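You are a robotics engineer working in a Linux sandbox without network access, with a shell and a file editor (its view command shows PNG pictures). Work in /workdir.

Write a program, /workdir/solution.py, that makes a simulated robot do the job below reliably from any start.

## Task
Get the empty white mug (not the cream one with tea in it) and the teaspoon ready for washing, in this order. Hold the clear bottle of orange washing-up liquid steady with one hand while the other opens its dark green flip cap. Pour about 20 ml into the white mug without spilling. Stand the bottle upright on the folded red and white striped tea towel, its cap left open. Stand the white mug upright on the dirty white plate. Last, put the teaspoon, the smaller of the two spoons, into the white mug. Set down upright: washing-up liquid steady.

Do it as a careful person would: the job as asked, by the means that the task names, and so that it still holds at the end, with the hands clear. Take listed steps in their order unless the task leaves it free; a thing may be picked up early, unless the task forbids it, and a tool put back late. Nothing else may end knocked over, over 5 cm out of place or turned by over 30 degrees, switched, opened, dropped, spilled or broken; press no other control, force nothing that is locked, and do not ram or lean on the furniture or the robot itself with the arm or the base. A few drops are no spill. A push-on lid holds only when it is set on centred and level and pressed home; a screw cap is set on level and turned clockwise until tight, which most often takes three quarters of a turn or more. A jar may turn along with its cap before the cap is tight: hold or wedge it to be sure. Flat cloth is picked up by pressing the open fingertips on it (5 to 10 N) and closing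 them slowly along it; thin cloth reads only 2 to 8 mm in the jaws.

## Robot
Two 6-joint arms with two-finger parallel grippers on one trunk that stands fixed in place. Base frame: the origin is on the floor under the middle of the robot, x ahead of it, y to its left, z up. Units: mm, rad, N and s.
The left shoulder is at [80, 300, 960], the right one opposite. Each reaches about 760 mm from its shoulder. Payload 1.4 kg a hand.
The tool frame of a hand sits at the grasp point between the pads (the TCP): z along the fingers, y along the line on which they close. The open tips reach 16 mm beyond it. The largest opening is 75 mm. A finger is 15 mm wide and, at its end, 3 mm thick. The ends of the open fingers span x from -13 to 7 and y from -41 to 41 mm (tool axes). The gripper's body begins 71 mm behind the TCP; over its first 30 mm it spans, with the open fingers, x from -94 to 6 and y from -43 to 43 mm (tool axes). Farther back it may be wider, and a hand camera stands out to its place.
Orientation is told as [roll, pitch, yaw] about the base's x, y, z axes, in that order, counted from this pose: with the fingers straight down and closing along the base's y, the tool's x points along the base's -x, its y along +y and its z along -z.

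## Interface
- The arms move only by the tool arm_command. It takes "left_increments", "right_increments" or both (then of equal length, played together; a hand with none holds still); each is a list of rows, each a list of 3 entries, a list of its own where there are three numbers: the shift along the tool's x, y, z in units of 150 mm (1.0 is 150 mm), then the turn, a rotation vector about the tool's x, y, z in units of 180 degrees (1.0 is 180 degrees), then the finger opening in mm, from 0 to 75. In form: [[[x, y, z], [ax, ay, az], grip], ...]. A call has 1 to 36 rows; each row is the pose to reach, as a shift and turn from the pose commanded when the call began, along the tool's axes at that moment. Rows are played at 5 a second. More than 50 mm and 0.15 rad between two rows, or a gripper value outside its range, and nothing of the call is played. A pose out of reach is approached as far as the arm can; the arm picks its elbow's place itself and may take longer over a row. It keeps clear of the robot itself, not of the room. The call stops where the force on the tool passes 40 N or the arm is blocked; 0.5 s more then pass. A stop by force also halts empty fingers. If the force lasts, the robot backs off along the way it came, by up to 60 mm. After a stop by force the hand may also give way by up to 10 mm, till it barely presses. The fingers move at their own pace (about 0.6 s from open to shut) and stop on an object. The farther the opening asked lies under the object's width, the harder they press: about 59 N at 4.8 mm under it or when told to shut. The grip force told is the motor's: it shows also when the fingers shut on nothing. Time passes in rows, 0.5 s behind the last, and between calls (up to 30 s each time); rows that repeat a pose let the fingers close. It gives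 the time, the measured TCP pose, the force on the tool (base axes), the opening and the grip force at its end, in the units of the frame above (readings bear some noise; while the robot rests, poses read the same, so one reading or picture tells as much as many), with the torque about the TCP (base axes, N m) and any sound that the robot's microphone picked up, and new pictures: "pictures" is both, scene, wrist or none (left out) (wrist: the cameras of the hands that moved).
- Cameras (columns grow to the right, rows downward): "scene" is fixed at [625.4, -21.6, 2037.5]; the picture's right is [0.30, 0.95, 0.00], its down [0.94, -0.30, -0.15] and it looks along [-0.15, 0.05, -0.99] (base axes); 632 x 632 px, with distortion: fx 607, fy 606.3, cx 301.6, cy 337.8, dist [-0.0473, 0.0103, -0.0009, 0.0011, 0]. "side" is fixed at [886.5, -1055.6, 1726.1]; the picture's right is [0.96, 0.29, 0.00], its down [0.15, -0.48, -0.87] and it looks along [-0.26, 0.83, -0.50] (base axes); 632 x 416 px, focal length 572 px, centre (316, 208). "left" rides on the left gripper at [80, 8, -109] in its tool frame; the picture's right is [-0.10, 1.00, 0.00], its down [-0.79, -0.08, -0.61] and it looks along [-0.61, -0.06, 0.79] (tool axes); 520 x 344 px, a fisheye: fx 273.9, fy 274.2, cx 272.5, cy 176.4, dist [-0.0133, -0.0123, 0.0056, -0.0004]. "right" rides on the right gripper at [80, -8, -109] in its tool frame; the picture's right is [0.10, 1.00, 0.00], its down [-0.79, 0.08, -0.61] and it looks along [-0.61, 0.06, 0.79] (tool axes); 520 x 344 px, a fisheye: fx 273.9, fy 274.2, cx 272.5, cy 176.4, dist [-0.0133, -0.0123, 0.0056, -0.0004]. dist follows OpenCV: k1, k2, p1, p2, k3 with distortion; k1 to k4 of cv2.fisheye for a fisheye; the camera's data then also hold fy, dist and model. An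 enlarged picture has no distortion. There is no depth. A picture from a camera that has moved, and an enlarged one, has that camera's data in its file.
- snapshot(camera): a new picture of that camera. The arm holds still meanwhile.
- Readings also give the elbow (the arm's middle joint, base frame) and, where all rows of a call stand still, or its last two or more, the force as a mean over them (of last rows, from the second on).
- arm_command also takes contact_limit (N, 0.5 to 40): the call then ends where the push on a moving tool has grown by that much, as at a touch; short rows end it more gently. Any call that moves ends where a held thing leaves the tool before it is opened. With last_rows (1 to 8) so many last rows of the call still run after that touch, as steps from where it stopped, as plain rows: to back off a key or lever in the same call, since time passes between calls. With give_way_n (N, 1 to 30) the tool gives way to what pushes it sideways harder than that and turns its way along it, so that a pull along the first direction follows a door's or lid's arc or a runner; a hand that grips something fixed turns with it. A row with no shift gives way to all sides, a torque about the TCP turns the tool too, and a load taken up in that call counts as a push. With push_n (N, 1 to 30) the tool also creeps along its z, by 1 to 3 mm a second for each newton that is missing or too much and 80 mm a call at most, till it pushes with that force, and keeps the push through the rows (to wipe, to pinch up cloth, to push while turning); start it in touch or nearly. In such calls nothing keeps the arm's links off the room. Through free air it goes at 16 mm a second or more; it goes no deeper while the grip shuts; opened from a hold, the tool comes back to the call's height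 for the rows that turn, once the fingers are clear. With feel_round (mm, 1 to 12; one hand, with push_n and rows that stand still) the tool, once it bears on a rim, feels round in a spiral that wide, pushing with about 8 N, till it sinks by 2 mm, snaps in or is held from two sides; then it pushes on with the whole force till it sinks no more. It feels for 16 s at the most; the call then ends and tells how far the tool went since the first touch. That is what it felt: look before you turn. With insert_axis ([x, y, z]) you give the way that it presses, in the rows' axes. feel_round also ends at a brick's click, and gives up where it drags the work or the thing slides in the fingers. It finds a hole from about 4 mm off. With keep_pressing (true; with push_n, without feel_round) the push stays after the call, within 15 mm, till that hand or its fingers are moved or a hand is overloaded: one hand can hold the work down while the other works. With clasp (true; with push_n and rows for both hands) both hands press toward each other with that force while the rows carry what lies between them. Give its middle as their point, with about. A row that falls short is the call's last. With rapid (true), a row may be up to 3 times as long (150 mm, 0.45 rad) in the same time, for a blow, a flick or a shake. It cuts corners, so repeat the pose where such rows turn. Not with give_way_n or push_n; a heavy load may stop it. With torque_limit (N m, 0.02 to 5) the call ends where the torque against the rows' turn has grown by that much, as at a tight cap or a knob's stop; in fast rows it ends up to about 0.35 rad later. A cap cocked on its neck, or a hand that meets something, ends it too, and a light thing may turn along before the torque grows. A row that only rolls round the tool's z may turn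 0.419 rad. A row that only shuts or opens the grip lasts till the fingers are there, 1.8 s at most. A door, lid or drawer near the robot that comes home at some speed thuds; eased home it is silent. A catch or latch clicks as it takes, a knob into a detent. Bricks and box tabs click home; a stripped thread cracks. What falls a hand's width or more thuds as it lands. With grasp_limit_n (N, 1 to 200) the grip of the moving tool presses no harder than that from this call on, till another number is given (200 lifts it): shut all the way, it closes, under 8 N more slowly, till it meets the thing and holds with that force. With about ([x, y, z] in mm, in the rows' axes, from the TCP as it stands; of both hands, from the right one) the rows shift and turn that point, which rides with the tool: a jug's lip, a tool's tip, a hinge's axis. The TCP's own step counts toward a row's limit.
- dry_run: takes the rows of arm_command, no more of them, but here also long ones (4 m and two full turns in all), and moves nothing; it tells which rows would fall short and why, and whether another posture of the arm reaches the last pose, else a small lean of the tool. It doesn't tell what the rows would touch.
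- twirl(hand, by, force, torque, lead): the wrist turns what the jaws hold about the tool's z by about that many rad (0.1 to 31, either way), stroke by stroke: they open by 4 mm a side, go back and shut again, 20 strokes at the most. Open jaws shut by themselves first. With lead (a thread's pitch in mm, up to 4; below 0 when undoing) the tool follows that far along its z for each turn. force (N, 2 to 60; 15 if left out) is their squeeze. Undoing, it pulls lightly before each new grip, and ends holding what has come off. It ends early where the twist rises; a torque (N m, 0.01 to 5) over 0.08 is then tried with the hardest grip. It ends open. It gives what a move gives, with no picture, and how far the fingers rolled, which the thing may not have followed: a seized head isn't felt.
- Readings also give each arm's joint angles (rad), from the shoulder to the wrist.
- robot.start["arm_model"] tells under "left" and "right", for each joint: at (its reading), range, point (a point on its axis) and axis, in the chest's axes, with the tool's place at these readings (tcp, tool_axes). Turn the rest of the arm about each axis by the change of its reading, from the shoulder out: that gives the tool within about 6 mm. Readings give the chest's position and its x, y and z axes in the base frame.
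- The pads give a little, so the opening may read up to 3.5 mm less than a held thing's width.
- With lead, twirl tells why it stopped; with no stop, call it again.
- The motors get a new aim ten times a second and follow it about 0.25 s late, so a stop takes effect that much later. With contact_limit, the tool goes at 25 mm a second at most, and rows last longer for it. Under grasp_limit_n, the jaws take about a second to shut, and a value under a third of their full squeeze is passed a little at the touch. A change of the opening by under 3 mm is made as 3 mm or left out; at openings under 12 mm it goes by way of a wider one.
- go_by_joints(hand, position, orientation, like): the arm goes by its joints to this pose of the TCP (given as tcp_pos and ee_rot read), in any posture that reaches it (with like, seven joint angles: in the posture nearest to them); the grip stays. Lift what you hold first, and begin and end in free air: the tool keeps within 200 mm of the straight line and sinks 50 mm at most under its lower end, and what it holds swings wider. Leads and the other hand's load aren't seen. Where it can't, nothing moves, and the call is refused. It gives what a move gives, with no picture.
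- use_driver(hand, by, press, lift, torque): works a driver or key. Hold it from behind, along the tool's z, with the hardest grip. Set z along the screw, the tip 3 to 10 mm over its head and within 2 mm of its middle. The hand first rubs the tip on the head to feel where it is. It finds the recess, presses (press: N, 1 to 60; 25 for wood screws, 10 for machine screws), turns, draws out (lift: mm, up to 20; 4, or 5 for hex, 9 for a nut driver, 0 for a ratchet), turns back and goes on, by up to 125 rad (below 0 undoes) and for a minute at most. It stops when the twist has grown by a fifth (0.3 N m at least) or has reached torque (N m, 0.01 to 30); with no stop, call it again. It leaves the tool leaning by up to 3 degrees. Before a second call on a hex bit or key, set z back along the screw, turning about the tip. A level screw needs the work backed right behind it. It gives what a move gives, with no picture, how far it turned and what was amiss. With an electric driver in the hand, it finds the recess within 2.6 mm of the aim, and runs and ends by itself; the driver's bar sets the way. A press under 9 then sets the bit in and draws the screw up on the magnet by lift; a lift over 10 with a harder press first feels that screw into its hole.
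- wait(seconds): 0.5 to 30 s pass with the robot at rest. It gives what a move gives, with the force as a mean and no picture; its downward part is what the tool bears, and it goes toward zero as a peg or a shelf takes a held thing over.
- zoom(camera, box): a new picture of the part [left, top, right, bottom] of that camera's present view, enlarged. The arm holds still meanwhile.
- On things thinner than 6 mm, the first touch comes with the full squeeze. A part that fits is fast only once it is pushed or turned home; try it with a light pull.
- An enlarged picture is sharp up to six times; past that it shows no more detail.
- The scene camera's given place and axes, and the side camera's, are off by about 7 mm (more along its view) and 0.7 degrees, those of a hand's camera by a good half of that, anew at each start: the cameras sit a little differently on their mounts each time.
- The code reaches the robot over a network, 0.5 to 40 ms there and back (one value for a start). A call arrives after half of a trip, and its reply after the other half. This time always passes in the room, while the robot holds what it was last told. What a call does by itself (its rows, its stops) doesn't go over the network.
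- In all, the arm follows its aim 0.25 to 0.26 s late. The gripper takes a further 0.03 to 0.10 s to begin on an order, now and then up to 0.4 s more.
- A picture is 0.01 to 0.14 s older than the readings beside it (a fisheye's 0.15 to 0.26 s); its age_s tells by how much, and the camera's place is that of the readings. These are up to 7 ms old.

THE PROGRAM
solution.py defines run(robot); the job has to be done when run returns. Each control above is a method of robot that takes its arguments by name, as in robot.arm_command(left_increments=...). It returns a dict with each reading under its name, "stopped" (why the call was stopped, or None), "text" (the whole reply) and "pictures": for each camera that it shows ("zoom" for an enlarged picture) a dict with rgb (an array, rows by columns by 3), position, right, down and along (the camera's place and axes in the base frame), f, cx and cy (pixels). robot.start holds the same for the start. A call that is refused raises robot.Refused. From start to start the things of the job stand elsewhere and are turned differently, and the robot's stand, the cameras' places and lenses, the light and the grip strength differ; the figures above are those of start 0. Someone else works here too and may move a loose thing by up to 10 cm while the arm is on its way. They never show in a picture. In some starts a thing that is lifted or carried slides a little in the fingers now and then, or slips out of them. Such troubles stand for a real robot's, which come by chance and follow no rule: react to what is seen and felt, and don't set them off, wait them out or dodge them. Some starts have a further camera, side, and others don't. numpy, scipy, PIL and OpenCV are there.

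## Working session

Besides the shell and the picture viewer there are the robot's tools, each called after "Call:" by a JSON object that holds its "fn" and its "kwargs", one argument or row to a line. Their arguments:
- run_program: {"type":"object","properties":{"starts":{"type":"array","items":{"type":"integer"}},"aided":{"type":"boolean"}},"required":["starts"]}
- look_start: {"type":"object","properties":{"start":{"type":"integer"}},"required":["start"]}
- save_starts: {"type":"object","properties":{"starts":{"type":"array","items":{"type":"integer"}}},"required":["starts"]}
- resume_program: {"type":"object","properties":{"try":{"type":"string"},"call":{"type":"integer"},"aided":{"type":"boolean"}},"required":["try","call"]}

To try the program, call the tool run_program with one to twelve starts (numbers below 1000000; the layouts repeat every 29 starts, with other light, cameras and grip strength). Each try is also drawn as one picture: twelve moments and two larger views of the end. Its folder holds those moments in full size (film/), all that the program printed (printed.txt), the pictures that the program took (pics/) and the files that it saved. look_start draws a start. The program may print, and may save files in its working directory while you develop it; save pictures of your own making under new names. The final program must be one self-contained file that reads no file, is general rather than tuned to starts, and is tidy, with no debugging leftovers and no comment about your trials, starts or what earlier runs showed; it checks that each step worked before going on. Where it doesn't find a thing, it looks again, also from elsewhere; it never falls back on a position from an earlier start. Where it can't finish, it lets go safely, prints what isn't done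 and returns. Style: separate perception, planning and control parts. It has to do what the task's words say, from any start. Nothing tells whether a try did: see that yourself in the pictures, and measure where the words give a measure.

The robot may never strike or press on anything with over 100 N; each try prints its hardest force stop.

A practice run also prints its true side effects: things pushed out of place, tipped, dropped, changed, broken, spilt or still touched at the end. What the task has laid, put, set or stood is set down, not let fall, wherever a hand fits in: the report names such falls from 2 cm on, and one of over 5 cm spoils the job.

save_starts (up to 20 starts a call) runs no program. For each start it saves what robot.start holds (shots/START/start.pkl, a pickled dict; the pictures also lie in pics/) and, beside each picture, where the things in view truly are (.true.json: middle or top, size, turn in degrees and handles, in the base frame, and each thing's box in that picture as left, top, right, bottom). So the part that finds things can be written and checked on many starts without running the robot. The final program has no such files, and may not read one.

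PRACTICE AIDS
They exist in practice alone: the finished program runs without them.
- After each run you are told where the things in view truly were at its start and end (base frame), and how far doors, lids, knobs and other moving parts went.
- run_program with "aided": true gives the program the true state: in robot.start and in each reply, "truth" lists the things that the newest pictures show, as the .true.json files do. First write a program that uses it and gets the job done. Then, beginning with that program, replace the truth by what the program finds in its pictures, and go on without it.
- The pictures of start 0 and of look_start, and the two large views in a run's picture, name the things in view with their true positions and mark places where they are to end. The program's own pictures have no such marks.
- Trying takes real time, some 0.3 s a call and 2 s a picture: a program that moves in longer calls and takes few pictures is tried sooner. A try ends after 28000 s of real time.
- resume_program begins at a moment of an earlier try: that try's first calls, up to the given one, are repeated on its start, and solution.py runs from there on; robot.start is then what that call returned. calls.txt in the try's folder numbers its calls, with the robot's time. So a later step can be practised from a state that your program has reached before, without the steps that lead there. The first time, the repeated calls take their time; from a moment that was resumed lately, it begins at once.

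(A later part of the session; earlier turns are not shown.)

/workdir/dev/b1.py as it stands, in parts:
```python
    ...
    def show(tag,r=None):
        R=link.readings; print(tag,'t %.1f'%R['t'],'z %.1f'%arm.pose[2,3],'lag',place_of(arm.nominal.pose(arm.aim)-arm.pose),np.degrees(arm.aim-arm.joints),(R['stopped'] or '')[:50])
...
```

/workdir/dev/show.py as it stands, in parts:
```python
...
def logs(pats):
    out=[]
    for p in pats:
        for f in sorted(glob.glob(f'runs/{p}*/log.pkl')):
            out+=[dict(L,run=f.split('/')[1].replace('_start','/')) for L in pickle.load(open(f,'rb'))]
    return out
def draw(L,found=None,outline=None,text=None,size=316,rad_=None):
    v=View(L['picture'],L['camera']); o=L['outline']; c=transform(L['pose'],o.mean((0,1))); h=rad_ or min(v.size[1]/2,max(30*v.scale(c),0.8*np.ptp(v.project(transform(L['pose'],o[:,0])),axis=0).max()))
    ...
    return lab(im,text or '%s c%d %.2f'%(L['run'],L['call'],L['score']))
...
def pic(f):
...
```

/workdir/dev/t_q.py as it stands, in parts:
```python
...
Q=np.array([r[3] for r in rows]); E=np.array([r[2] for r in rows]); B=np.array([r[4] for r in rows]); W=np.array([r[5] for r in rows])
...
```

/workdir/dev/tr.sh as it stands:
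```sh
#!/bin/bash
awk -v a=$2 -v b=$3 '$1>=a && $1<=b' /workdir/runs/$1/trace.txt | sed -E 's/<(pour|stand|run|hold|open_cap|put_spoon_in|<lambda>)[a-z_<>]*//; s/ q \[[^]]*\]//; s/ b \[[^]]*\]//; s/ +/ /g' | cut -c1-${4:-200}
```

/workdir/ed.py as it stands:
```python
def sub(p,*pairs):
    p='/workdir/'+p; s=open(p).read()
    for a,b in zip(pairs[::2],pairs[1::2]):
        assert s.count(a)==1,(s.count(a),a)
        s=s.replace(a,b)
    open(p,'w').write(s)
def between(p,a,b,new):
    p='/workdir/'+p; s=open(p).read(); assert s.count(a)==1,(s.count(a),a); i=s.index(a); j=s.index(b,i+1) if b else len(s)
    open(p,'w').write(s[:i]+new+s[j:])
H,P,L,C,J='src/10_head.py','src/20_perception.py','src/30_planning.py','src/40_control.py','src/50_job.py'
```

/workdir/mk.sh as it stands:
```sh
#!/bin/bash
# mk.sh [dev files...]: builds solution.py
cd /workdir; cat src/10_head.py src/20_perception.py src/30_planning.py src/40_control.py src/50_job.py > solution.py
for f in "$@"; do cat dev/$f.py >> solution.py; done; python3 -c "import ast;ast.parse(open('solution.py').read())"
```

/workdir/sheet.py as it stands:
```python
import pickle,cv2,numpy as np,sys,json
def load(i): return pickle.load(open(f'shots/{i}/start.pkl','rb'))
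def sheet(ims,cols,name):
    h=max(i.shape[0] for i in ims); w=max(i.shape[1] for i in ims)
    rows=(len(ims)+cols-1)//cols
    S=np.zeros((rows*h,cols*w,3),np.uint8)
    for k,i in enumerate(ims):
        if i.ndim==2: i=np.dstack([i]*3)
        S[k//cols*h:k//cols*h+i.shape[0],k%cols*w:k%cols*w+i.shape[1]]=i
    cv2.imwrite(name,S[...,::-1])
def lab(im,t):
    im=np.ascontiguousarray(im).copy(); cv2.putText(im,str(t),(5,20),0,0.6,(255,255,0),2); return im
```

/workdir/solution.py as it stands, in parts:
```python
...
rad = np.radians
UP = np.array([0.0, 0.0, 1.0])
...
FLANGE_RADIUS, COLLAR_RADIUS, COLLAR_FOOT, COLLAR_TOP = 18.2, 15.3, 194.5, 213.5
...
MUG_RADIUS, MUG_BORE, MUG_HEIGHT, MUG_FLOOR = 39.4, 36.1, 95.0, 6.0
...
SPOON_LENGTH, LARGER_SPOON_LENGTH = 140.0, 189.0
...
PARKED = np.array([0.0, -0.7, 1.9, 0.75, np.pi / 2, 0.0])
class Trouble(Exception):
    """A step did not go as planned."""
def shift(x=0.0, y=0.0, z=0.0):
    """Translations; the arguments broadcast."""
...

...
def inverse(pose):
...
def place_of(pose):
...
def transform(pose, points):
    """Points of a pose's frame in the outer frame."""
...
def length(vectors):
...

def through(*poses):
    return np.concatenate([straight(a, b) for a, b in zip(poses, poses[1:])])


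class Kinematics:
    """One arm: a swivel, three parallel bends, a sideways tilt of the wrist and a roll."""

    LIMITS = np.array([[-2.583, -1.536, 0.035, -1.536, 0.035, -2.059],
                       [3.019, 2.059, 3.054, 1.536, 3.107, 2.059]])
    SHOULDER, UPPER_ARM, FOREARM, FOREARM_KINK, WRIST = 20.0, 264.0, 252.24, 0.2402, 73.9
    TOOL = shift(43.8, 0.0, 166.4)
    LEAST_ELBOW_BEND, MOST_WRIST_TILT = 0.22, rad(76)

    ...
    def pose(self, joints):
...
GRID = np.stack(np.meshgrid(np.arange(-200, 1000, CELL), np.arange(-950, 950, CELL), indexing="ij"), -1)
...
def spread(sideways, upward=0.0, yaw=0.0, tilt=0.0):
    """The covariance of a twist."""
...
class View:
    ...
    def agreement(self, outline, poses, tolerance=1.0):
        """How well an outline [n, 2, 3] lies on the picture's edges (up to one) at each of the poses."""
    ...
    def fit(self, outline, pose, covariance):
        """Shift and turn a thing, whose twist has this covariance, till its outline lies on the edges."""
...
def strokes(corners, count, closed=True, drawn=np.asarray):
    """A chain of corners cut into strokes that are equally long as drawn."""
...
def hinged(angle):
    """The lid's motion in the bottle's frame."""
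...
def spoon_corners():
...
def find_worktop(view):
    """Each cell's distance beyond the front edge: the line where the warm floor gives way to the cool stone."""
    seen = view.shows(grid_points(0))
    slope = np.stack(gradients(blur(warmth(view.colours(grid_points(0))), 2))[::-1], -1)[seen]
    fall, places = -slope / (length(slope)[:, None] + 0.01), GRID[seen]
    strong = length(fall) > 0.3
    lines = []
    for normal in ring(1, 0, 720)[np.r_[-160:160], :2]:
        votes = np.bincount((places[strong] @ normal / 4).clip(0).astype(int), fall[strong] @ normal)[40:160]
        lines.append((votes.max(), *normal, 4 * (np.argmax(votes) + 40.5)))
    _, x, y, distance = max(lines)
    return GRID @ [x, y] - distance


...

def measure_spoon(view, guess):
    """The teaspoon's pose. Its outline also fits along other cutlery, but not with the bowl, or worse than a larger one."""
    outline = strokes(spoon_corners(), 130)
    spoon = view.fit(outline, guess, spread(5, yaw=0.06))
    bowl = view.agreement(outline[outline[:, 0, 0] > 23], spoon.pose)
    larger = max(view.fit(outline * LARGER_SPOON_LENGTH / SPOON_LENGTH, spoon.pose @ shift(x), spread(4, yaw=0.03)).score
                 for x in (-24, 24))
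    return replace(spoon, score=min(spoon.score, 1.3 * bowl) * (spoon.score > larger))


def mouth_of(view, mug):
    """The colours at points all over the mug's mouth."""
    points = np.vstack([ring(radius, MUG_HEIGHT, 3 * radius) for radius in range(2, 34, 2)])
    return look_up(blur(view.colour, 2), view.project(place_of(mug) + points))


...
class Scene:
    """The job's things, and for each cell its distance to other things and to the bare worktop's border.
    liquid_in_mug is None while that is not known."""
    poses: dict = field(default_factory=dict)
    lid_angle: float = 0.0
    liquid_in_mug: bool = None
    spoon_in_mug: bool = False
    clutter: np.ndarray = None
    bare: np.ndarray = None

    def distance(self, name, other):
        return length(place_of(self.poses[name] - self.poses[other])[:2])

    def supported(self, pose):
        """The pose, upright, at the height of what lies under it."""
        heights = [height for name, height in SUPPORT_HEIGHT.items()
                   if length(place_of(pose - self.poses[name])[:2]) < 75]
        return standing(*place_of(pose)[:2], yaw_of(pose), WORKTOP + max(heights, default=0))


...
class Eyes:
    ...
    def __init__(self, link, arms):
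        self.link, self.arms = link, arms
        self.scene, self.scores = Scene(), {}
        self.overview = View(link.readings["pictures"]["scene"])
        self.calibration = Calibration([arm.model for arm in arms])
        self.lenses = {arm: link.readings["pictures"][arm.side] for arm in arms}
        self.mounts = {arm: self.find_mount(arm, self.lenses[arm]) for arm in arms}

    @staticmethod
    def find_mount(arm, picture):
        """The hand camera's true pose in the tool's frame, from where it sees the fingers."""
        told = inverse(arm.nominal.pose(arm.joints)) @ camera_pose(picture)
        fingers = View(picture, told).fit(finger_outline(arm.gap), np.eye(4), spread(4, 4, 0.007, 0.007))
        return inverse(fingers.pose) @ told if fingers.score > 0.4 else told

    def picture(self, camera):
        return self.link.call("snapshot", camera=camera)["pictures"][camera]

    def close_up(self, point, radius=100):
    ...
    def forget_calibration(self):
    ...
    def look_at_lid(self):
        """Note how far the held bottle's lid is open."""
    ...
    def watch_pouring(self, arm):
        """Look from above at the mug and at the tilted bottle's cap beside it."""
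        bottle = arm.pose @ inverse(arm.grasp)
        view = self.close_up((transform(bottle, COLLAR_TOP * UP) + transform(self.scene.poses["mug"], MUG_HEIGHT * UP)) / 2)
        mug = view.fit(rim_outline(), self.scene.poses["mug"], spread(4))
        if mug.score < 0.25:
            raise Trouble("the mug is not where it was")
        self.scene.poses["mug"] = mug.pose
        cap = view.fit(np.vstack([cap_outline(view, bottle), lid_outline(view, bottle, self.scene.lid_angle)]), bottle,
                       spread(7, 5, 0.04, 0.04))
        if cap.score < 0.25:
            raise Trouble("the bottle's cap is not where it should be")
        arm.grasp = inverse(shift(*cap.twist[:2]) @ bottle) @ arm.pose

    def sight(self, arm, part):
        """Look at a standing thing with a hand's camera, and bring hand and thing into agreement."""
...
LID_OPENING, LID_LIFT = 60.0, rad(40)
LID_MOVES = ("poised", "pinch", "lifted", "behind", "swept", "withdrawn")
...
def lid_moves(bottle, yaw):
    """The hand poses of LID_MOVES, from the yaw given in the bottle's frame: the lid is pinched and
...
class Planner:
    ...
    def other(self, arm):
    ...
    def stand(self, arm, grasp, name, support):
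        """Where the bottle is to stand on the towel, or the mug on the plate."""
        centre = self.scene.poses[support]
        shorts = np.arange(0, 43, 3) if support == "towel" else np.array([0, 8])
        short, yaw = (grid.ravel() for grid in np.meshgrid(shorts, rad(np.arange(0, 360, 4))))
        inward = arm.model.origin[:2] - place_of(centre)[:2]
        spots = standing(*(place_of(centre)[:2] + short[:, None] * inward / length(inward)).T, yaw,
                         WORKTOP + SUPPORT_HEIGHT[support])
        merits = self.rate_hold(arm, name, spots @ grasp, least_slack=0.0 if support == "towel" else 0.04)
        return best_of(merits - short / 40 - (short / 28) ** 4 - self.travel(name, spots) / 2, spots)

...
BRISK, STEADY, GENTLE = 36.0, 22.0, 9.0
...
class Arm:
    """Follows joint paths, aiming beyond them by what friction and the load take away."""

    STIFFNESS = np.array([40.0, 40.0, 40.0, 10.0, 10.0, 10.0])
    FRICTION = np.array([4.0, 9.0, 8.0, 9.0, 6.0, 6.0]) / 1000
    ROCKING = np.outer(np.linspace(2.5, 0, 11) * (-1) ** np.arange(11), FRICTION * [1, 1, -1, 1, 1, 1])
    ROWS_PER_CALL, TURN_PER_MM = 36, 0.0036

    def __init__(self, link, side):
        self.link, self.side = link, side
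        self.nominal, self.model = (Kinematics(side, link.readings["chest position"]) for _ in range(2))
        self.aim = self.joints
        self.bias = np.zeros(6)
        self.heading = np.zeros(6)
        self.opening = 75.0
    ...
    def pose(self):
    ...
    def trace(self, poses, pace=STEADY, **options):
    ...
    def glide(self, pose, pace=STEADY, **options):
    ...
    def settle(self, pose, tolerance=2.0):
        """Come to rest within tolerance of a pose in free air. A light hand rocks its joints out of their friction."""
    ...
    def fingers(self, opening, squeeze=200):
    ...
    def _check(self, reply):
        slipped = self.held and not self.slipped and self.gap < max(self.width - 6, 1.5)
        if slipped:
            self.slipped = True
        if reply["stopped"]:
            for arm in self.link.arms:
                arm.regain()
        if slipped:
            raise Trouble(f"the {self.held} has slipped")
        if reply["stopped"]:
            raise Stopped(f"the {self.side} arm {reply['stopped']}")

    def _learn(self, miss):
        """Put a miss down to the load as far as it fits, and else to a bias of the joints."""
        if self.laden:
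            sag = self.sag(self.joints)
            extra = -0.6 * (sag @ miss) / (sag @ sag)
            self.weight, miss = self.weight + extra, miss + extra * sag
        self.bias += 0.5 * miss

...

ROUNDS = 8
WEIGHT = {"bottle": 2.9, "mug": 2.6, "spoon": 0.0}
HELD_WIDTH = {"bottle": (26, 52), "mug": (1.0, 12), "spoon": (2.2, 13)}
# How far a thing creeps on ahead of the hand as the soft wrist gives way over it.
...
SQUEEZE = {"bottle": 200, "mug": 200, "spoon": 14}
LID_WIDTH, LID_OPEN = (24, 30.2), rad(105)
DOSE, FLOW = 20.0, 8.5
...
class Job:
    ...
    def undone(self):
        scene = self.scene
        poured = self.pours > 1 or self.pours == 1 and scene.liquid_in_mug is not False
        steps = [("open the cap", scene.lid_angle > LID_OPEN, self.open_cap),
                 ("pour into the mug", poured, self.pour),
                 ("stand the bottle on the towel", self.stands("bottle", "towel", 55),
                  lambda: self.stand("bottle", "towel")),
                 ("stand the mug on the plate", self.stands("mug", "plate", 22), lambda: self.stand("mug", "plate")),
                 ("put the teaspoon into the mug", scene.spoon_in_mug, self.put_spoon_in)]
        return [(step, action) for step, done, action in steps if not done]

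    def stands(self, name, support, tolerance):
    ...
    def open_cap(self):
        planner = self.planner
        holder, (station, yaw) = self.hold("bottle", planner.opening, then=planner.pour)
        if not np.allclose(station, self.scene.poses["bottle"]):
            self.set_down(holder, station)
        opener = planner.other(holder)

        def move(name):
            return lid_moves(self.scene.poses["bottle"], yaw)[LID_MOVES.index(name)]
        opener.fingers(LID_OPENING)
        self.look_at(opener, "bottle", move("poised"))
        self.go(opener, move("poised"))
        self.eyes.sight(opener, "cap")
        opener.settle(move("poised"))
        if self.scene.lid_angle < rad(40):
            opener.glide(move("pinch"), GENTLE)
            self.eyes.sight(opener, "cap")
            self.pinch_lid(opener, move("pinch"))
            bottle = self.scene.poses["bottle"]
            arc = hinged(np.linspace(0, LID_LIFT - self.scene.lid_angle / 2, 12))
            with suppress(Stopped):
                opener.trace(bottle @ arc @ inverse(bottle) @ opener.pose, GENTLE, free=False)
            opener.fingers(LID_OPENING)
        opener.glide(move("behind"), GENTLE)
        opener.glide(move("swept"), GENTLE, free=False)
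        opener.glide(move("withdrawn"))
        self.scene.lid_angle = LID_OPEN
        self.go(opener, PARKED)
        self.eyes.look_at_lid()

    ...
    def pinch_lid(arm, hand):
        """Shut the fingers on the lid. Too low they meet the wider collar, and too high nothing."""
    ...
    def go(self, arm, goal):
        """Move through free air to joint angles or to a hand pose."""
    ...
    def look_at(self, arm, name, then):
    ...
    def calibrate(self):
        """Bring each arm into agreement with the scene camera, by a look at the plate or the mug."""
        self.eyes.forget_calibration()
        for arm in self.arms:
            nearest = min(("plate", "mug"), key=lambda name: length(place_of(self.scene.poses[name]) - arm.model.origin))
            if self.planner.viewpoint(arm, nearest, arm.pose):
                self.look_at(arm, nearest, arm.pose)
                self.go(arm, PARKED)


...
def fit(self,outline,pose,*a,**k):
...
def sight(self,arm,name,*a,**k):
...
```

View /workdir/view/a.png

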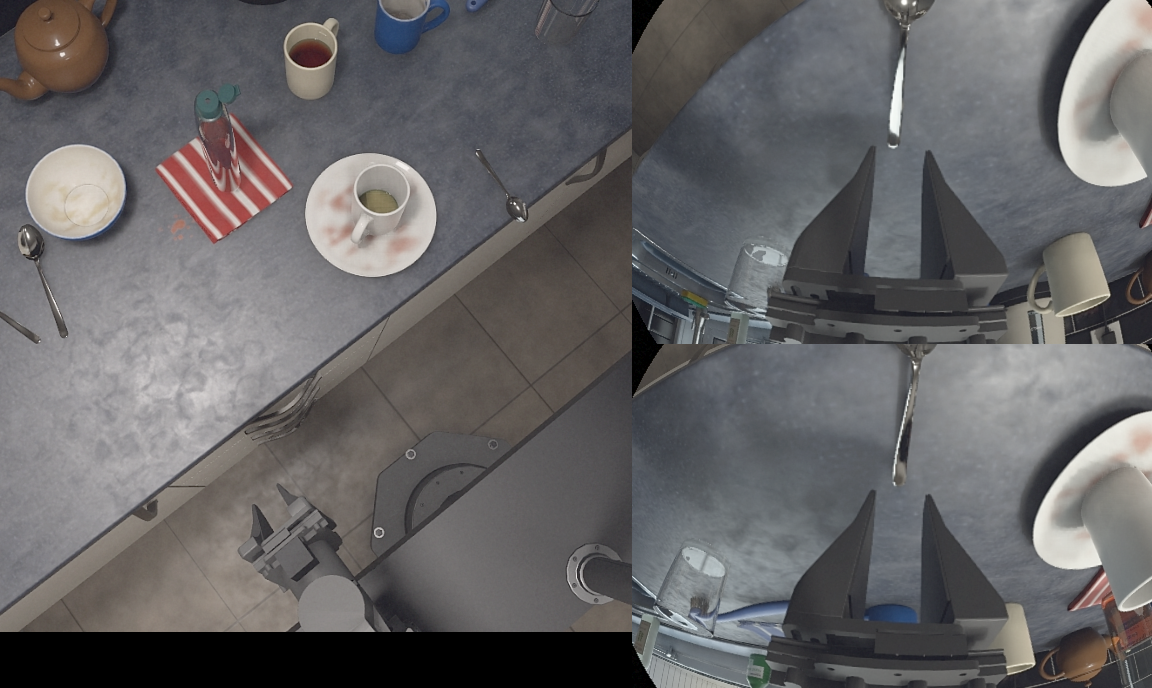

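```bash
cd /workdir && cat >> dev/t_q.py <<'E'
print()
import collections,pickle
best=collections.defaultdict(list)
for r in rows:
    if r[3][3]>=75: best[r[0],r[6]].append(r)
for k,v in best.items():
    r=max(v,key=lambda r:r[3][3]+r[2][3]); print(k,len(v),r[1],r[3],r[2][3],r[7][:30])
for s in (0,9):
    d=pickle.load(open(f'shots/{s}/start.pkl','rb')); m=d['arm_model']['right']; print([j['range'] for j in (m['joints'] if isinstance(m,dict) else m)])
E
python3 dev/t_q.py | tail -n +20 | cut -c1-200
```

```text
('046_start8', 'l') 1 1 [ 0. -2. 99. 82. 90.  0.] 0.4 glide<run<run<<module>
('046_start8', 'r') 1 3 [ 0. -2. 99. 82. 89.  0.] 0.3 glide<run<run<<module>
('046_start9', 'l') 2 1 [ 0. 18. 76. 85. 90.  0.] 0.4 glide<run<run<<module>
('046_start9', 'r') 2 3 [ 0. 17. 76. 83. 90.  0.] 1.9 glide<run<run<<module>
('048_start0', 'l') 1 1 [  0.  -2. 100.  82.  90.   0.] 0.2 glide<run<run<<module>
('048_start0', 'r') 1 3 [  0.  -2. 100.  82.  90.   0.] 0.1 glide<run<run<<module>
('048_start1', 'l') 1 1 [ 0. -2. 99. 82. 89.  0.] 0.3 glide<run<run<<module>
('048_start1', 'r') 7 3 [  0.  -2. 100.  83.  90.   0.] -0.4 glide<run<run<<module>
('048_start10', 'l') 1 1 [-17.  -2. 100.  81.  89. -17.] 0.2 glide<run<run<<module>
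('048_start10', 'r') 1 3 [  0.  -2. 100.  82.  90.   0.] 0.3 glide<run<run<<module>
('048_start11', 'l') 1 1 [  0.  -2. 100.  82.  90.   0.] 0.2 glide<run<run<<module>
('048_start11', 'r') 5 3 [ 0. 18. 76. 85. 89.  0.] 0.2 glide<run<run<<module>
('048_start12', 'l') 1 1 [ 0. 18. 76. 85. 89.  0.] 0.2 glide<run<run<<module>
('048_start12', 'r') 4 3 [ 0. 17. 76. 85. 90.  0.] 0.4 glide<run<run<<module>
('048_start13', 'l') 1 1 [  0.  -2. 100.  82.  90.   0.] 0.0 glide<run<run<<module>
('048_start13', 'r') 16 265 [-31.  32.  61.  87.  92.  76.] 2.1 glide<withdraw<let_go<clear_ha
('048_start16', 'l') 1 1 [  0.  -2. 100.  81.  90.   0.] 0.3 glide<run<run<<module>
('048_start16', 'r') 6 177 [  9.  26.  67.  82. 116.  78.] 0.5 go<look_at<grip<hold
('048_start18', 'l') 1 1 [ 0. 18. 76. 85. 90.  0.] 0.5 glide<run<run<<module>
('048_start18', 'r') 4 3 [ 12.  -2. 100.  82.  89.  11.] 0.2 glide<run<run<<module>
('048_start3', 'l') 2 1 [ 0. -2. 99. 83. 90.  0.] 0.2 glide<run<run<<module>
('048_start3', 'r') 1 3 [  0.  -2. 100.  82.  89.   0.] 0.3 glide<run<run<<module>
('048_start4', 'l') 9 1 [  0.  -2. 100.  82.  90.   0.] 0.5 glide<run<run<<module>
('048_start4', 'r') 5 3 [  0.  -2. 100.  81.  90.   0.] 0.4 glide<run<run<<module>
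('048_start5', 'l') 2 1 [ 0. -2. 99. 82. 90.  0.] 0.3 glide<run<run<<module>
('048_start5', 'r') 1 3 [  0.  -2. 100.  82.  90.   0.] 0.3 glide<run<run<<module>
('048_start6', 'l') 2 1 [  0.  -2. 100.  82.  90.   0.] 0.1 glide<run<run<<module>
('048_start6', 'r') 7 3 [  0.  -2. 100.  82.  90.   0.] 0.3 glide<run<run<<module>
('049_start32', 'l') 1 1 [ 0. -2. 99. 83. 90.  0.] 0.4 glide<run<run<<module>
('049_start32', 'r') 1 3 [  0.  -2. 100.  81.  89.   0.] 0.5 glide<run<run<<module>
('049_start35', 'l') 1 1 [  0.  -2. 100.  82.  90.   0.] 0.4 glide<run<run<<module>
('049_start35', 'r') 1 3 [  0.  -2. 100.  83.  89.   0.] 0.3 glide<run<run<<module>
('049_start40', 'l') 1 1 [  0.  -2. 100.  82.  89.   0.] 0.4 glide<run<run<<module>
('049_start40', 'r') 1 3 [ 0. 18. 77. 85. 89.  0.] 0.3 glide<run<run<<module>
('049_start41', 'l') 1 1 [ 0. 18. 76. 85. 89.  0.] 0.3 glide<run<run<<module>
('049_start41', 'r') 1 3 [ 0. 17. 77. 84. 90.  0.] 0.6 glide<run<run<<module>
('049_start43', 'l') 1 1 [  0.  -2. 100.  82.  89.   0.] -0.1 glide<run<run<<module>
('049_start43', 'r') 1 3 [  0.  -2. 100.  82.  89.   0.] 0.3 glide<run<run<<module>
('049_start45', 'l') 1 1 [ 0. -2. 99. 82. 90.  0.] 0.1 glide<run<run<<module>
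('049_start45', 'r') 1 3 [  0.  -2. 100.  81.  90.   0.] 0.5 glide<run<run<<module>
('049_start46', 'l') 1 1 [  0.  -2. 100.  82.  90.   0.] 0.4 glide<run<run<<module>
('049_start46', 'r') 1 3 [  0.  -2. 100.  82.  90.   0.] 0.0 glide<run<run<<module>
('049_start47', 'l') 1 1 [ 0. 18. 76. 85. 90.  0.] 0.3 glide<run<run<<module>
('049_start47', 'r') 1 3 [ 12.  -2. 100.  82.  89.  12.] -0.1 glide<run<run<<module>
('050_start31', 'l') 1 1 [ 0. -2. 99. 82. 89.  0.] -0.0 glide<run<run<<module>
('050_start31', 'r') 4 3 [  0.  -2. 100.  82.  90.   0.] 0.3 glide<run<run<<module>
('050_start36', 'l') 1 1 [ 12.  -2. 100.  82.  90.  12.] 0.0 glide<run<run<<module>
('050_start36', 'r') 3 3 [ 0. -2. 99. 82. 90.  0.] -0.0 glide<run<run<<module>
('050_start37', 'l') 1 1 [ 0. -2. 99. 82. 90.  0.] 0.1 glide<run<run<<module>
('050_start37', 'r') 1 3 [  0.  -2. 100.  81.  90.   0.] 0.4 glide<run<run<<module>
('050_start38', 'l') 1 1 [ 0. 18. 76. 85. 89.  0.] 0.0 glide<run<run<<module>
('050_start38', 'r') 12 3 [ 0. 17. 77. 83. 90.  0.] 1.9 glide<run<run<<module>
('050_start44', 'l') 1 1 [  0.  -2. 100.  82.  90.   0.] 0.0 glide<run<run<<module>
('050_start44', 'r') 5 3 [  0.  -2. 100.  82.  89.   0.] 0.2 glide<run<run<<module>
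('050_start48', 'l') 2 1 [ 0. -2. 98. 84. 90.  0.] 0.4 glide<run<run<<module>
('050_start48', 'r') 3 3 [  0.  -2. 100.  82.  89.   0.] 0.2 glide<run<run<<module>
('050_start58', 'l') 1 1 [  0.  -2. 100.  82.  90.   0.] 0.3 glide<run<run<<module>
('050_start58', 'r') 1 3 [  0.  -2. 100.  82.  90.   0.] 0.4 glide<run<run<<module>
('050_start59', 'l') 1 1 [  0.  -2. 100.  82.  90.   0.] 0.3 glide<run<run<<module>
('050_start59', 'r') 5 312 [-5. 53. 32. 85. 92. 12.] -0.8 go<grip<hold<put_spoon_in<run
('050_start62', 'l') 1 1 [  0.  -2. 100.  82.  89.   0.] 0.4 glide<run<run<<module>
('050_start62', 'r') 6 191 [-7. 47. 34. 84. 97. 25.] 8.5 glide<withdraw<clear_hands<run
('050_start72', 'l') 1 1 [  0.  -2. 100.  82.  89.   0.] 0.3 glide<run<run<<module>
('050_start72', 'r') 5 3 [  0.  -2. 100.  82.  89.   0.] 0.0 glide<run<run<<module>
('050_start75', 'l') 1 1 [ 0. -2. 99. 82. 89.  0.] 0.2 glide<run<run<<module>
('050_start75', 'r') 6 3 [ 0. -2. 99. 81. 90.  0.] 0.2 glide<run<run<<module>
('050_start9', 'l') 1 1 [ 0. 18. 76. 85. 90.  0.] 0.0 glide<run<run<<module>
('050_start9', 'r') 21 3 [ 0. 18. 76. 83. 90.  0.] 1.9 glide<run<run<<module>Traceback (most recent call last):
  File "/workdir/dev/t_q.py", line 24, in <module>
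    d=pickle.load(open(f'shots/{s}/start.pkl','rb')); m=d['arm_model']['right']; print([j['range'] for j in (m['joints'] if isinstance(m,dict) else m)])
                                                                                                             ~^^^^^^^^^^
KeyError: 'joints'
```

```bash
cd /workdir && export PYTHONPATH=$PYTHONPATH:.:dev && ls runs/050_start75/pics | grep png | awk -F_ '$1>195 && $1<300' | tr '\n' ' '; grep -h "spoon" runs/050_start75/said.txt | head -3;  grep -h "note spoon" runs/050_start9/said.txt | head -3; dev/tr.sh 050_start75 186 200 190
```

```text
196_zoom.png 197_zoom.png 198_zoom.png 204_right.png 208_right.png 230_scene.png 231_zoom.png 232_zoom.png 233_zoom.png 234_zoom.png 235_zoom.png 236_zoom.png 237_zoom.png 238_zoom.png 239_zoom.png 244_right.png 247_right.png 261_scene.png 262_zoom.png 263_zoom.png 264_zoom.png 267_left.png 272_right.png 274_zoom.png 278_right.png 281_right.png 296_scene.png [9 9s] note spoon (564,-475,900,99) 0.72  [ 573 -458  907] y99.0 t0
[188 232s] gripped right spoon  y-60 p61 gap 5.4 miss [-1.4  0.2 -1.3]
[189 233s] lifted spoon w 0.0 z 933.0 gap 5.4
[10 10s] note spoon (510,-266,899,149) 0.66  [ 502 -249  907] y150.0 t0
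[223 290s] note spoon (504,-281,899,169) 0.67  [ 496 -264  907] y172.0 t18
[266 350s] note spoon (525,-283,899,169) 0.69  [ 517 -265  907] y169.0 t0
186 228.9 r 3 fingers<grip at [ 568.8 -460.6 924.3] y-57 p60 lag [ -0.5 -2.1 -13.7] [-0.2 1.2 0.8 -1.1 -0. -0.3] w 0.0 F [-3.4 1.7 1.7] gap 13.8 
187 230.1 r 3 glide<bear_down<grip at [ 570.1 -461. 923.7] y-57 p59 lag [ -1.9 -1.2 -16.2] [-0.2 0.7 2.2 -2. -0. -0.3] w 0.0 F [ 5.3 -0.8 7. ] gap 14.0 
188 231.8 r 3 fingers<grip at [ 568.9 -461.8 923.4] y-57 p59 lag [ -0.7 -0.4 -15.8] [-0.1 1.1 1.3 -1.5 -0. -0.2] w 0.0 F [ 1. -0.4 5. ] gap 5.4 
189 233.3 r 5 glide<lift<lift<carry at [ 568.4 -461.9 954.9] y-58 p60 lag [-0.1 -0.6 -4.3] [-0.1 1. -1. 0.8 -0.1 0.1] w 0.0 F [-4.2 1.4 -1.2] gap 5.4 spoon@[ 571 -459 937] y99.0 t13
190 235.5 r 8 carry<set_down at [ 489.7 -371.8 950.6] y-32 p60 lag [-0.4 2.6 4.7] [ 0.2 -1.2 0.8 -0.7 -0.3 -0.2] w 0.0 F [ 6. -1.6 0.7] gap 5.4 spoon@[ 492 -371 933] y126.0 t12
191 236.8 r 4 glide<touch_down<set_down at [ 488.3 -373.4 935.7] y-32 p60 lag [-0.1 -1.3 3.4] [-0.1 -0.7 0.5 -0.4 0.2 0.4] w 0.0 F [2.8 0.2 0.6] gap 5.4 spoon@[ 491 -371 919] y126.0 t13
192 237.5 r 1 touch_down<set_down at [ 488.2 -373.6 932.1] y-33 p59 lag [-0.6 -1. -5.4] [-0.1 0.5 0.4 -0.4 0.1 0.3] w 0.0 F [ 1.4 -0.5 2. ] gap 5.4 spoon@[ 491 -371 915] y126.0 t13
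193 238.2 r 1 touch_down<set_down at [ 487.9 -372.5 927.6] y-32 p60 lag [ 0.1 -0.1 -5.9] [-0.2 0.5 0.7 -1. -0.4 0. ] w 0.0 F [ 2.1 -0.6 2.6] gap 5.4 spoon@[ 491 -370 912] y125.0 t13
194 239.0 r 1 touch_down<set_down at [ 488.2 -372.9 923.3] y-32 p60 lag [-0.7 0. -6.7] [-0. 0.6 0.6 -0.7 -0. -0.2] w 0.0 F [2.5 0.7 2.4] gap 5.4 spoon@[ 491 -370 907] y126.0 t13
195 239.7 r 1 touch_down<set_down at [ 488.9 -371.2 923.1] y-32 p59 lag [ -0.8 0.1 -11.4] [ 0.2 1. 1.1 -1.4 0.5 0.3] w 0.0 F [ 3.2 -0.7 6.8] gap 5.6 spoon@[ 491 -370 907] y126.0 t13
196 240.4 r 1 glide<bear_down<set_down at [ 488.3 -370.6 922.8] y-32 p59 lag [ 0.4 0.7 -4.9] [ 0.1 0.5 0.5 -0.7 0.2 0.4] w 0.0 F [-2.9 -0.6 2.4] gap 5.6 spoon@[ 491 -370 907] y126.0 t13
197 241.7 r 3 fingers<release<let_go at [ 494.7 -368.2 925.9] y-30 p58 lag [-5.9 -1.7 -8. ] [-0.1 0.6 0.5 0.7 0.5 -0.3] w 0.0 F [1.8 0.4 2.1] gap 27.4 
198 243.9 r 8 glide<withdraw<let_go at [ 493.7 -366. 974.3] y-30 p58 lag [ 0.9 -0.8 8.7] [ 0. -0.7 -0.7 0.4 0.3 -0. ] w 0.0 F [-0.3 -0.6 -2.2] gap 27.6 
199 246.6 r 11 go<withdraw<let_go at [ 322. -299.8 1179.2] y0 p20 lag [0.2 1.2 0.4] [ 0.3 -0. 0. -0.1 0. -0.4] w 0.0 F [ 1.8 -1.4 1.4] gap 27.6 
```

```bash
cd /workdir && export PYTHONPATH=$PYTHONPATH:.:dev && python3 - <<'E'
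exec(open('dev/show.py').read().split("if __name__")[0]); exec(open('dev/show.py').read().split("'view/a.png')")[1])
Ls=[L for L in logs(['050_start75']) if L['name']=='spoon']
ims=[draw(L,size=400) for L in Ls]
for k in ('239_zoom','264_zoom'): ims.append(cv2.resize(pic('050_start75/pics/'+k)['rgb'],(400,400)))
sheet(ims,4,'view/a.png')
E
```

```text
(no output)
```

View /workdir/view/a.png

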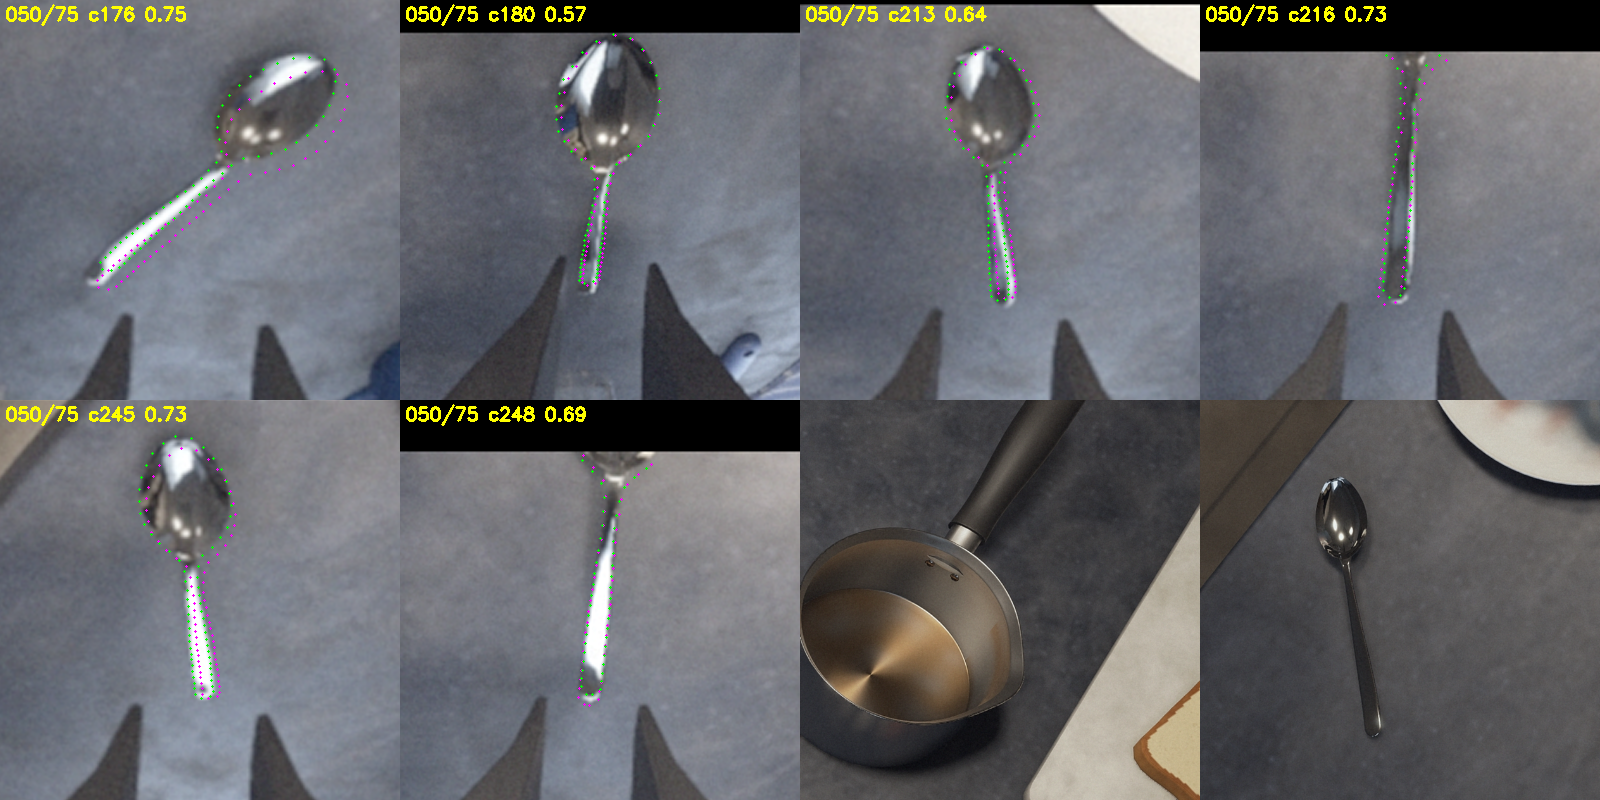

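```bash
cd /workdir && for a in "050_start59 254 259" "050_start62 186 191" "050_start62 226 231" "050_start9 255 259"; do echo $a; dev/tr.sh $a 300 | sed -E 's/ lag .* F / F /'; done; grep -h "TROUBLE" runs/048_*/printed.txt runs/050_*/printed.txt | sed -E 's/^\[[0-9 s]*\]//' | sort | uniq -c | sort -rn; grep -h "gripped.*spoon" runs/04[6-8]_*/printed.txt runs/050_*/said.txt | awk '{print $9}' | sort -n | tr '\n' ' '
```

```text
050_start59 254 259
255 325.1 l H regain<_check<_send at [ 325.5 302.3 1174.5] y0 p22 F [-0.8 -1.8 -3.1] gap 32.5 
256 325.9 r H regain<_check<_send at [ 574.4 -305.9 947.9] y8 p65 F [1.2 0. 1.1] gap 0.0 spoon@[ 584 -310 907] y-171.0 t13
256 325.9 r 6 glide<lift<lift<carry at [ 574.4 -305.9 947.9] y8 p65 F [1.2 0. 1.1] gap 0.0 spoon@[ 584 -310 907] y-171.0 t13
257 327.2 r 3 fingers<release<let_go<clear_hands at [ 574.5 -305.9 947.2] y8 p65 F [ 2.9 -0.5 0.8] gap 26.9 
258 328.9 r 6 glide<withdraw<let_go<clear_hands at [ 574.3 -306.4 981.6] y8 p66 F [-4.1 0.7 -1.2] gap 26.9 
259 331.9 r 12 go<withdraw<let_go<clear_hands at [ 324. -299.4 1175.4] y0 p21 F [ 0.3 -2.6 2. ] gap 26.9 
050_start62 186 191
187 232.7 r 6 go<grip at [ 508.9 -361.3 962.4] y-42 p77 F [-11.8 1.7 -4.6] gap 26.8 
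190 234.9 r 3 fingers<clear_hands at [ 508.8 -361.3 963.2] y-42 p77 F [-8.5 0.8 -2.5] gap 26.8 
191 236.5 r 6 glide<withdraw<clear_hands at [ 523.4 -363.8 988.9] y-34 p74 F [-4. 0.2 -3.2] gap 26.8 
050_start62 226 231
227 281.4 l H regain<_check<_send at [ 322.8 299.9 1177. ] y0 p21 F [-0.9 0.3 0.2] gap 32.0 
228 282.1 r H regain<_check<_send at [ 530.4 -426. 950.9] y-33 p69 F [-4.6 0.7 -1. ] gap 0.0 spoon@[ 499 -406 907] y146.0 t0
228 282.1 r 6 glide<lift<lift<carry at [ 530.4 -426. 950.9] y-33 p69 F [-4.6 0.7 -1. ] gap 0.0 spoon@[ 499 -406 907] y146.0 t0
229 283.4 r 3 fingers<release<let_go<clear_hands at [ 530.5 -425.5 950.9] y-33 p69 F [-2.1 1. -1.8] gap 27.2 
230 285.6 r 8 glide<withdraw<let_go<clear_hands at [ 529.8 -423. 998.9] y-32 p70 F [-8.5 2.2 -4.8] gap 27.2 
231 288.3 r 11 go<withdraw<let_go<clear_hands at [ 322.3 -300. 1177.4] y0 p21 F [ 1.7 -1.7 4.4] gap 27.2 
050_start9 255 259
255 340.5 r 3 fingers<grip at [ 514.8 -274.3 920. ] y-6 p80 F [5.9 0.9 5.3] gap 6.1 
257 343.6 l H regain<_check<_send at [ 321.8 300.2 1172.2] y0 p22 F [0.4 0.7 1.1] gap 31.9 
258 344.3 r H regain<_check<_send at [ 538. -270.5 956.6] y-1 p75 F [4.5 0.4 0.2] gap 0.0 spoon@[ 517 -265 907] y169.0 t0
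258 344.3 r 7 glide<lift<lift<carry at [ 538. -270.5 956.6] y-1 p75 F [4.5 0.4 0.2] gap 0.0 spoon@[ 517 -265 907] y169.0 t0
259 345.7 r 3 fingers<release<let_go<clear_hands at [ 538. -270.5 955.7] y-1 p75 F [-3.8 1.2 -2.9] gap 27.0 
      4  TROUBLE the spoon has slipped
      2  TROUBLE the right hand does not see the spoon where it was
      2  TROUBLE the lid is not to be seen
      2  TROUBLE the fingers missed the spoon
      2  TROUBLE the bottle has slipped
      1  TROUBLE the right hand cannot reach along its way
      1  TROUBLE the mug has slipped
4.8 5.0 5.1 5.3 5.4 5.4 5.4 5.4 5.6 5.6 5.8 6.1 6.6 6.7 6.7 6.8 7.0 7.0 7.2 7.2 7.3 7.3 7.4 7.4 7.4 7.5 7.6 7.6 7.6 7.6 7.7 7.8 7.8 7.8 8.0 8.1 8.1 8.3 8.4 
```

```bash
cd /workdir && export PYTHONPATH=$PYTHONPATH:.:dev && python3 - <<'E'
from ed import *
sub(J,'ROUNDS = 8','ROUNDS = 12','"spoon": (2.2, 13)}','"spoon": (1.0, 13)}',
'LID_WIDTH, LID_OPEN = (24, 30.2), rad(105)','LID_WIDTH = (24, 30.2)\nLID_AJAR, LID_OPEN, LID_OPEN_TO_POUR = rad(40), rad(70), rad(105)',
'''        steps = [("open the cap", scene.lid_angle > LID_OPEN, self.open_cap),''',
'''        steps = [("open the cap", scene.lid_angle > (LID_OPEN if poured else LID_OPEN_TO_POUR), self.open_cap),''')
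between(J,'        opener = planner.other(holder)\n','    @staticmethod\n    def pinch_lid','''        for _ in range(2):
            self.flip_lid(planner.other(holder), yaw)
            self.eyes.look_at_lid()
            if self.scene.lid_angle > LID_OPEN_TO_POUR:
                return
        raise Trouble("the cap has not opened")

    def flip_lid(self, arm, yaw):
        """Pinch the lid and lift it off its seat, and then sweep it over with one finger."""
        def move(name):
            return lid_moves(self.scene.poses["bottle"], yaw)[LID_MOVES.index(name)]
        arm.fingers(LID_OPENING)
        self.look_at(arm, "bottle", move("poised"))
        self.go(arm, move("poised"))
        self.eyes.sight(arm, "cap")
        arm.settle(move("poised"))
        if self.scene.lid_angle < LID_AJAR:
            arm.glide(move("pinch"), GENTLE)
            self.eyes.sight(arm, "cap")
            self.pinch_lid(arm, move("pinch"))
            bottle = self.scene.poses["bottle"]
            arc = hinged(np.linspace(0, LID_LIFT - self.scene.lid_angle / 2, 12))
            with suppress(Stopped):
                arm.trace(bottle @ arc @ inverse(bottle) @ arm.pose, GENTLE, free=False)
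            arm.fingers(LID_OPENING)
        arm.glide(move("behind"), GENTLE)
        arm.glide(move("swept"), GENTLE, free=False)
        arm.glide(move("withdrawn"))
        self.scene.lid_angle = LID_OPEN
        self.go(arm, PARKED)

''')
sub(C,'max(self.width - 6, 1.5)','max(self.width - 8, 0.8)',
'        self.bias += 0.5 * miss','        self.bias = (self.bias + 0.5 * miss).clip(-self.MOST_BIAS, self.MOST_BIAS)',
'    ROWS_PER_CALL, TURN_PER_MM = 36, 0.0036','    MOST_BIAS, ROWS_PER_CALL, TURN_PER_MM = 0.022, 36, 0.0036')
sub(P,'''    clutter: np.ndarray = None
    bare: np.ndarray = None
''','''    clutter: np.ndarray = field(default_factory=lambda: np.full(GRID.shape[:2], 1000, np.float32))
    bare: np.ndarray = field(default_factory=lambda: np.zeros(GRID.shape[:2], np.float32))
''')
E
cat >> dev/t_q2.py <<'E'
exec(open('dev/t_q.py').read().split("print(Q.min")[0])
print(np.percentile(abs(B[W==0]),[50,95,99,99.9],axis=0)); print(np.percentile(abs(B[W>1]),[50,95,99,99.9],axis=0))
E
python3 dev/t_q2.py; ./mk.sh; awk 'length>120{print FILENAME":"FNR": "length}' src/*.py; python3 -m pyflakes solution.py 2>&1 | head; for n in $(grep -oE '^(def|class) [A-Za-z_]+|^    def [a-z_]+' solution.py | awk '{print $2}' | sort -u) $(grep -oE '\b[A-Z][A-Z_]{2,}\b' solution.py | sort -u); do c=$(grep -cw -- "$n" solution.py); [ $c -lt 2 ] && echo "unused? $n"; done
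```

```text
[[0.1 0.1 0.2 0.2 0.1 0.1]
 [0.2 0.8 0.6 0.9 0.3 0.2]
 [0.4 1.1 1.  2.4 0.5 0.4]
 [0.6 1.3 2.2 3.5 0.6 0.5]]
[[0.1 0.6 0.5 0.6 0.1 0.1]
 [0.2 1.1 0.8 1.2 0.4 0.4]
 [0.2 1.2 1.2 1.4 0.5 0.5]
 [0.3 1.3 1.4 1.7 0.6 0.6]]
src/20_perception.py:442: 124
src/20_perception.py:446: 121
src/20_perception.py:690: 124
src/30_planning.py:32: 121
src/50_job.py:303: 121
python3.13: No module named pyflakes
unused? __bool__
unused? BORDER_CONSTANT
unused? BORDER_REPLICATE
unused? INTER_AREA
unused? INTER_LINEAR
unused? MORPH_ELLIPSE
```

```bash
cd /workdir && export PYTHONPATH=$PYTHONPATH:.:dev && sed -i 's/TURN_PER_MM = 0.022,/TURN_PER_MM = 0.025,/' src/40_control.py && cat > dev/unused.py <<'E'
import ast
t=ast.parse(open('solution.py').read()); used=set(); defined=set()
for n in ast.walk(t):
    if isinstance(n,ast.Name): (used if isinstance(n.ctx,ast.Load) else defined).add(n.id)
    elif isinstance(n,ast.Attribute): (used if isinstance(n.ctx,ast.Load) else defined).add(n.attr)
    elif isinstance(n,(ast.FunctionDef,ast.ClassDef)): defined.add(n.name)
    elif isinstance(n,ast.arg): defined.add(n.arg)
    elif isinstance(n,ast.alias): defined.add(n.asname or n.name)
print(sorted(defined-used))
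E
./mk.sh; python3 dev/unused.py; sed -n '442p;446p;690p' src/20_perception.py; sed -n 32p src/30_planning.py; sed -n 303p src/50_job.py
```

```text
['_', '__bool__', '__init__', 'through']
    """The teaspoon's pose. Its outline also fits along other cutlery, but not with the bowl, or worse than a larger one."""
    larger = max(view.fit(outline * LARGER_SPOON_LENGTH / SPOON_LENGTH, spoon.pose @ shift(x), spread(4, yaw=0.03)).score
        view = self.close_up((transform(bottle, COLLAR_TOP * UP) + transform(self.scene.poses["mug"], MUG_HEIGHT * UP)) / 2)
    "spoon": np.array([(-66, 0, 3, 4), (-40, 0, 5, 4), (-15, 0, 9, 4), (10, 0, 12, 4), (44, 0, 12, 13), (64, 0, 10, 6)]),
            nearest = min(("plate", "mug"), key=lambda name: length(place_of(self.scene.poses[name]) - arm.model.origin))
```

```bash
cd /workdir && export PYTHONPATH=$PYTHONPATH:.:dev && python3 - <<'E'
from ed import *
between(H,'def through(*poses):','class Kinematics:','')
between(P,'def measure_spoon(view, guess):','def mouth_of(view, mug):','''def measure_spoon(view, guess):
    """The teaspoon's pose. Along other cutlery its outline fits without the bowl, or worse than a larger one."""
    outline = strokes(spoon_corners(), 130)
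    spoon = view.fit(outline, guess, spread(5, yaw=0.06))
    bowl = view.agreement(outline[outline[:, 0, 0] > 23], spoon.pose)
    enlarged = outline * LARGER_SPOON_LENGTH / SPOON_LENGTH
    larger = max(view.fit(enlarged, spoon.pose @ shift(x), spread(4, yaw=0.03)).score for x in (-24, 24))
    return replace(spoon, score=min(spoon.score, 1.3 * bowl) * (spoon.score > larger))


''')
sub(P,'''        bottle = arm.pose @ inverse(arm.grasp)
        view = self.close_up((transform(bottle, COLLAR_TOP * UP) + transform(self.scene.poses["mug"], MUG_HEIGHT * UP)) / 2)
''','''        bottle = arm.pose @ inverse(arm.grasp)
        spout, mouth = transform(bottle, COLLAR_TOP * UP), transform(self.scene.poses["mug"], MUG_HEIGHT * UP)
        view = self.close_up((spout + mouth) / 2)
''',
'''        votes = np.bincount((places[strong] @ normal / 4).clip(0).astype(int), fall[strong] @ normal)[40:160]
''','''        votes = np.bincount((places[strong] @ normal / 4).clip(0).astype(int), fall[strong] @ normal, 160)[40:160]
''')
sub(L,'''    "spoon": np.array([(-66, 0, 3, 4), (-40, 0, 5, 4), (-15, 0, 9, 4), (10, 0, 12, 4), (44, 0, 12, 13), (64, 0, 10, 6)]),
''','''    "spoon": np.array([(-66, 0, 3, 4), (-40, 0, 5, 4), (-15, 0, 9, 4), (10, 0, 12, 4), (44, 0, 12, 13),
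                       (64, 0, 10, 6)]),
''','np.arange(0, 43, 3)','np.arange(0, 55, 3)')
sub(J,'self.stands("bottle", "towel", 55)','self.stands("bottle", "towel", 62)',
'''        self.eyes.forget_calibration()
        for arm in self.arms:
            nearest = min(("plate", "mug"), key=lambda name: length(place_of(self.scene.poses[name]) - arm.model.origin))
''','''        self.eyes.forget_calibration()
        poses = self.scene.poses
        for arm in self.arms:
            nearest = min(("plate", "mug"), key=lambda name: length(place_of(poses[name]) - arm.model.origin))
''')
E
./mk.sh; python3 dev/unused.py; awk 'length>120{print FILENAME":"FNR": "length}' src/*.py; cat dev/pt.sh; tail -5 solution.py
```

```text
['_', '__bool__', '__init__']
#!/bin/bash
cd /workdir; export PYTHONPATH=$PYTHONPATH:. OMP_NUM_THREADS=1 OPENBLAS_NUM_THREADS=1
echo "$@" | xargs -n 3 -P 2 python3 dev/t_plan.py 2>&1 | sort -n
                self.go(arm, PARKED)


def run(robot):
    Job(robot).run()
```

```bash
cd /workdir && ./mk.sh harness && echo ok
```

```text
ok
```

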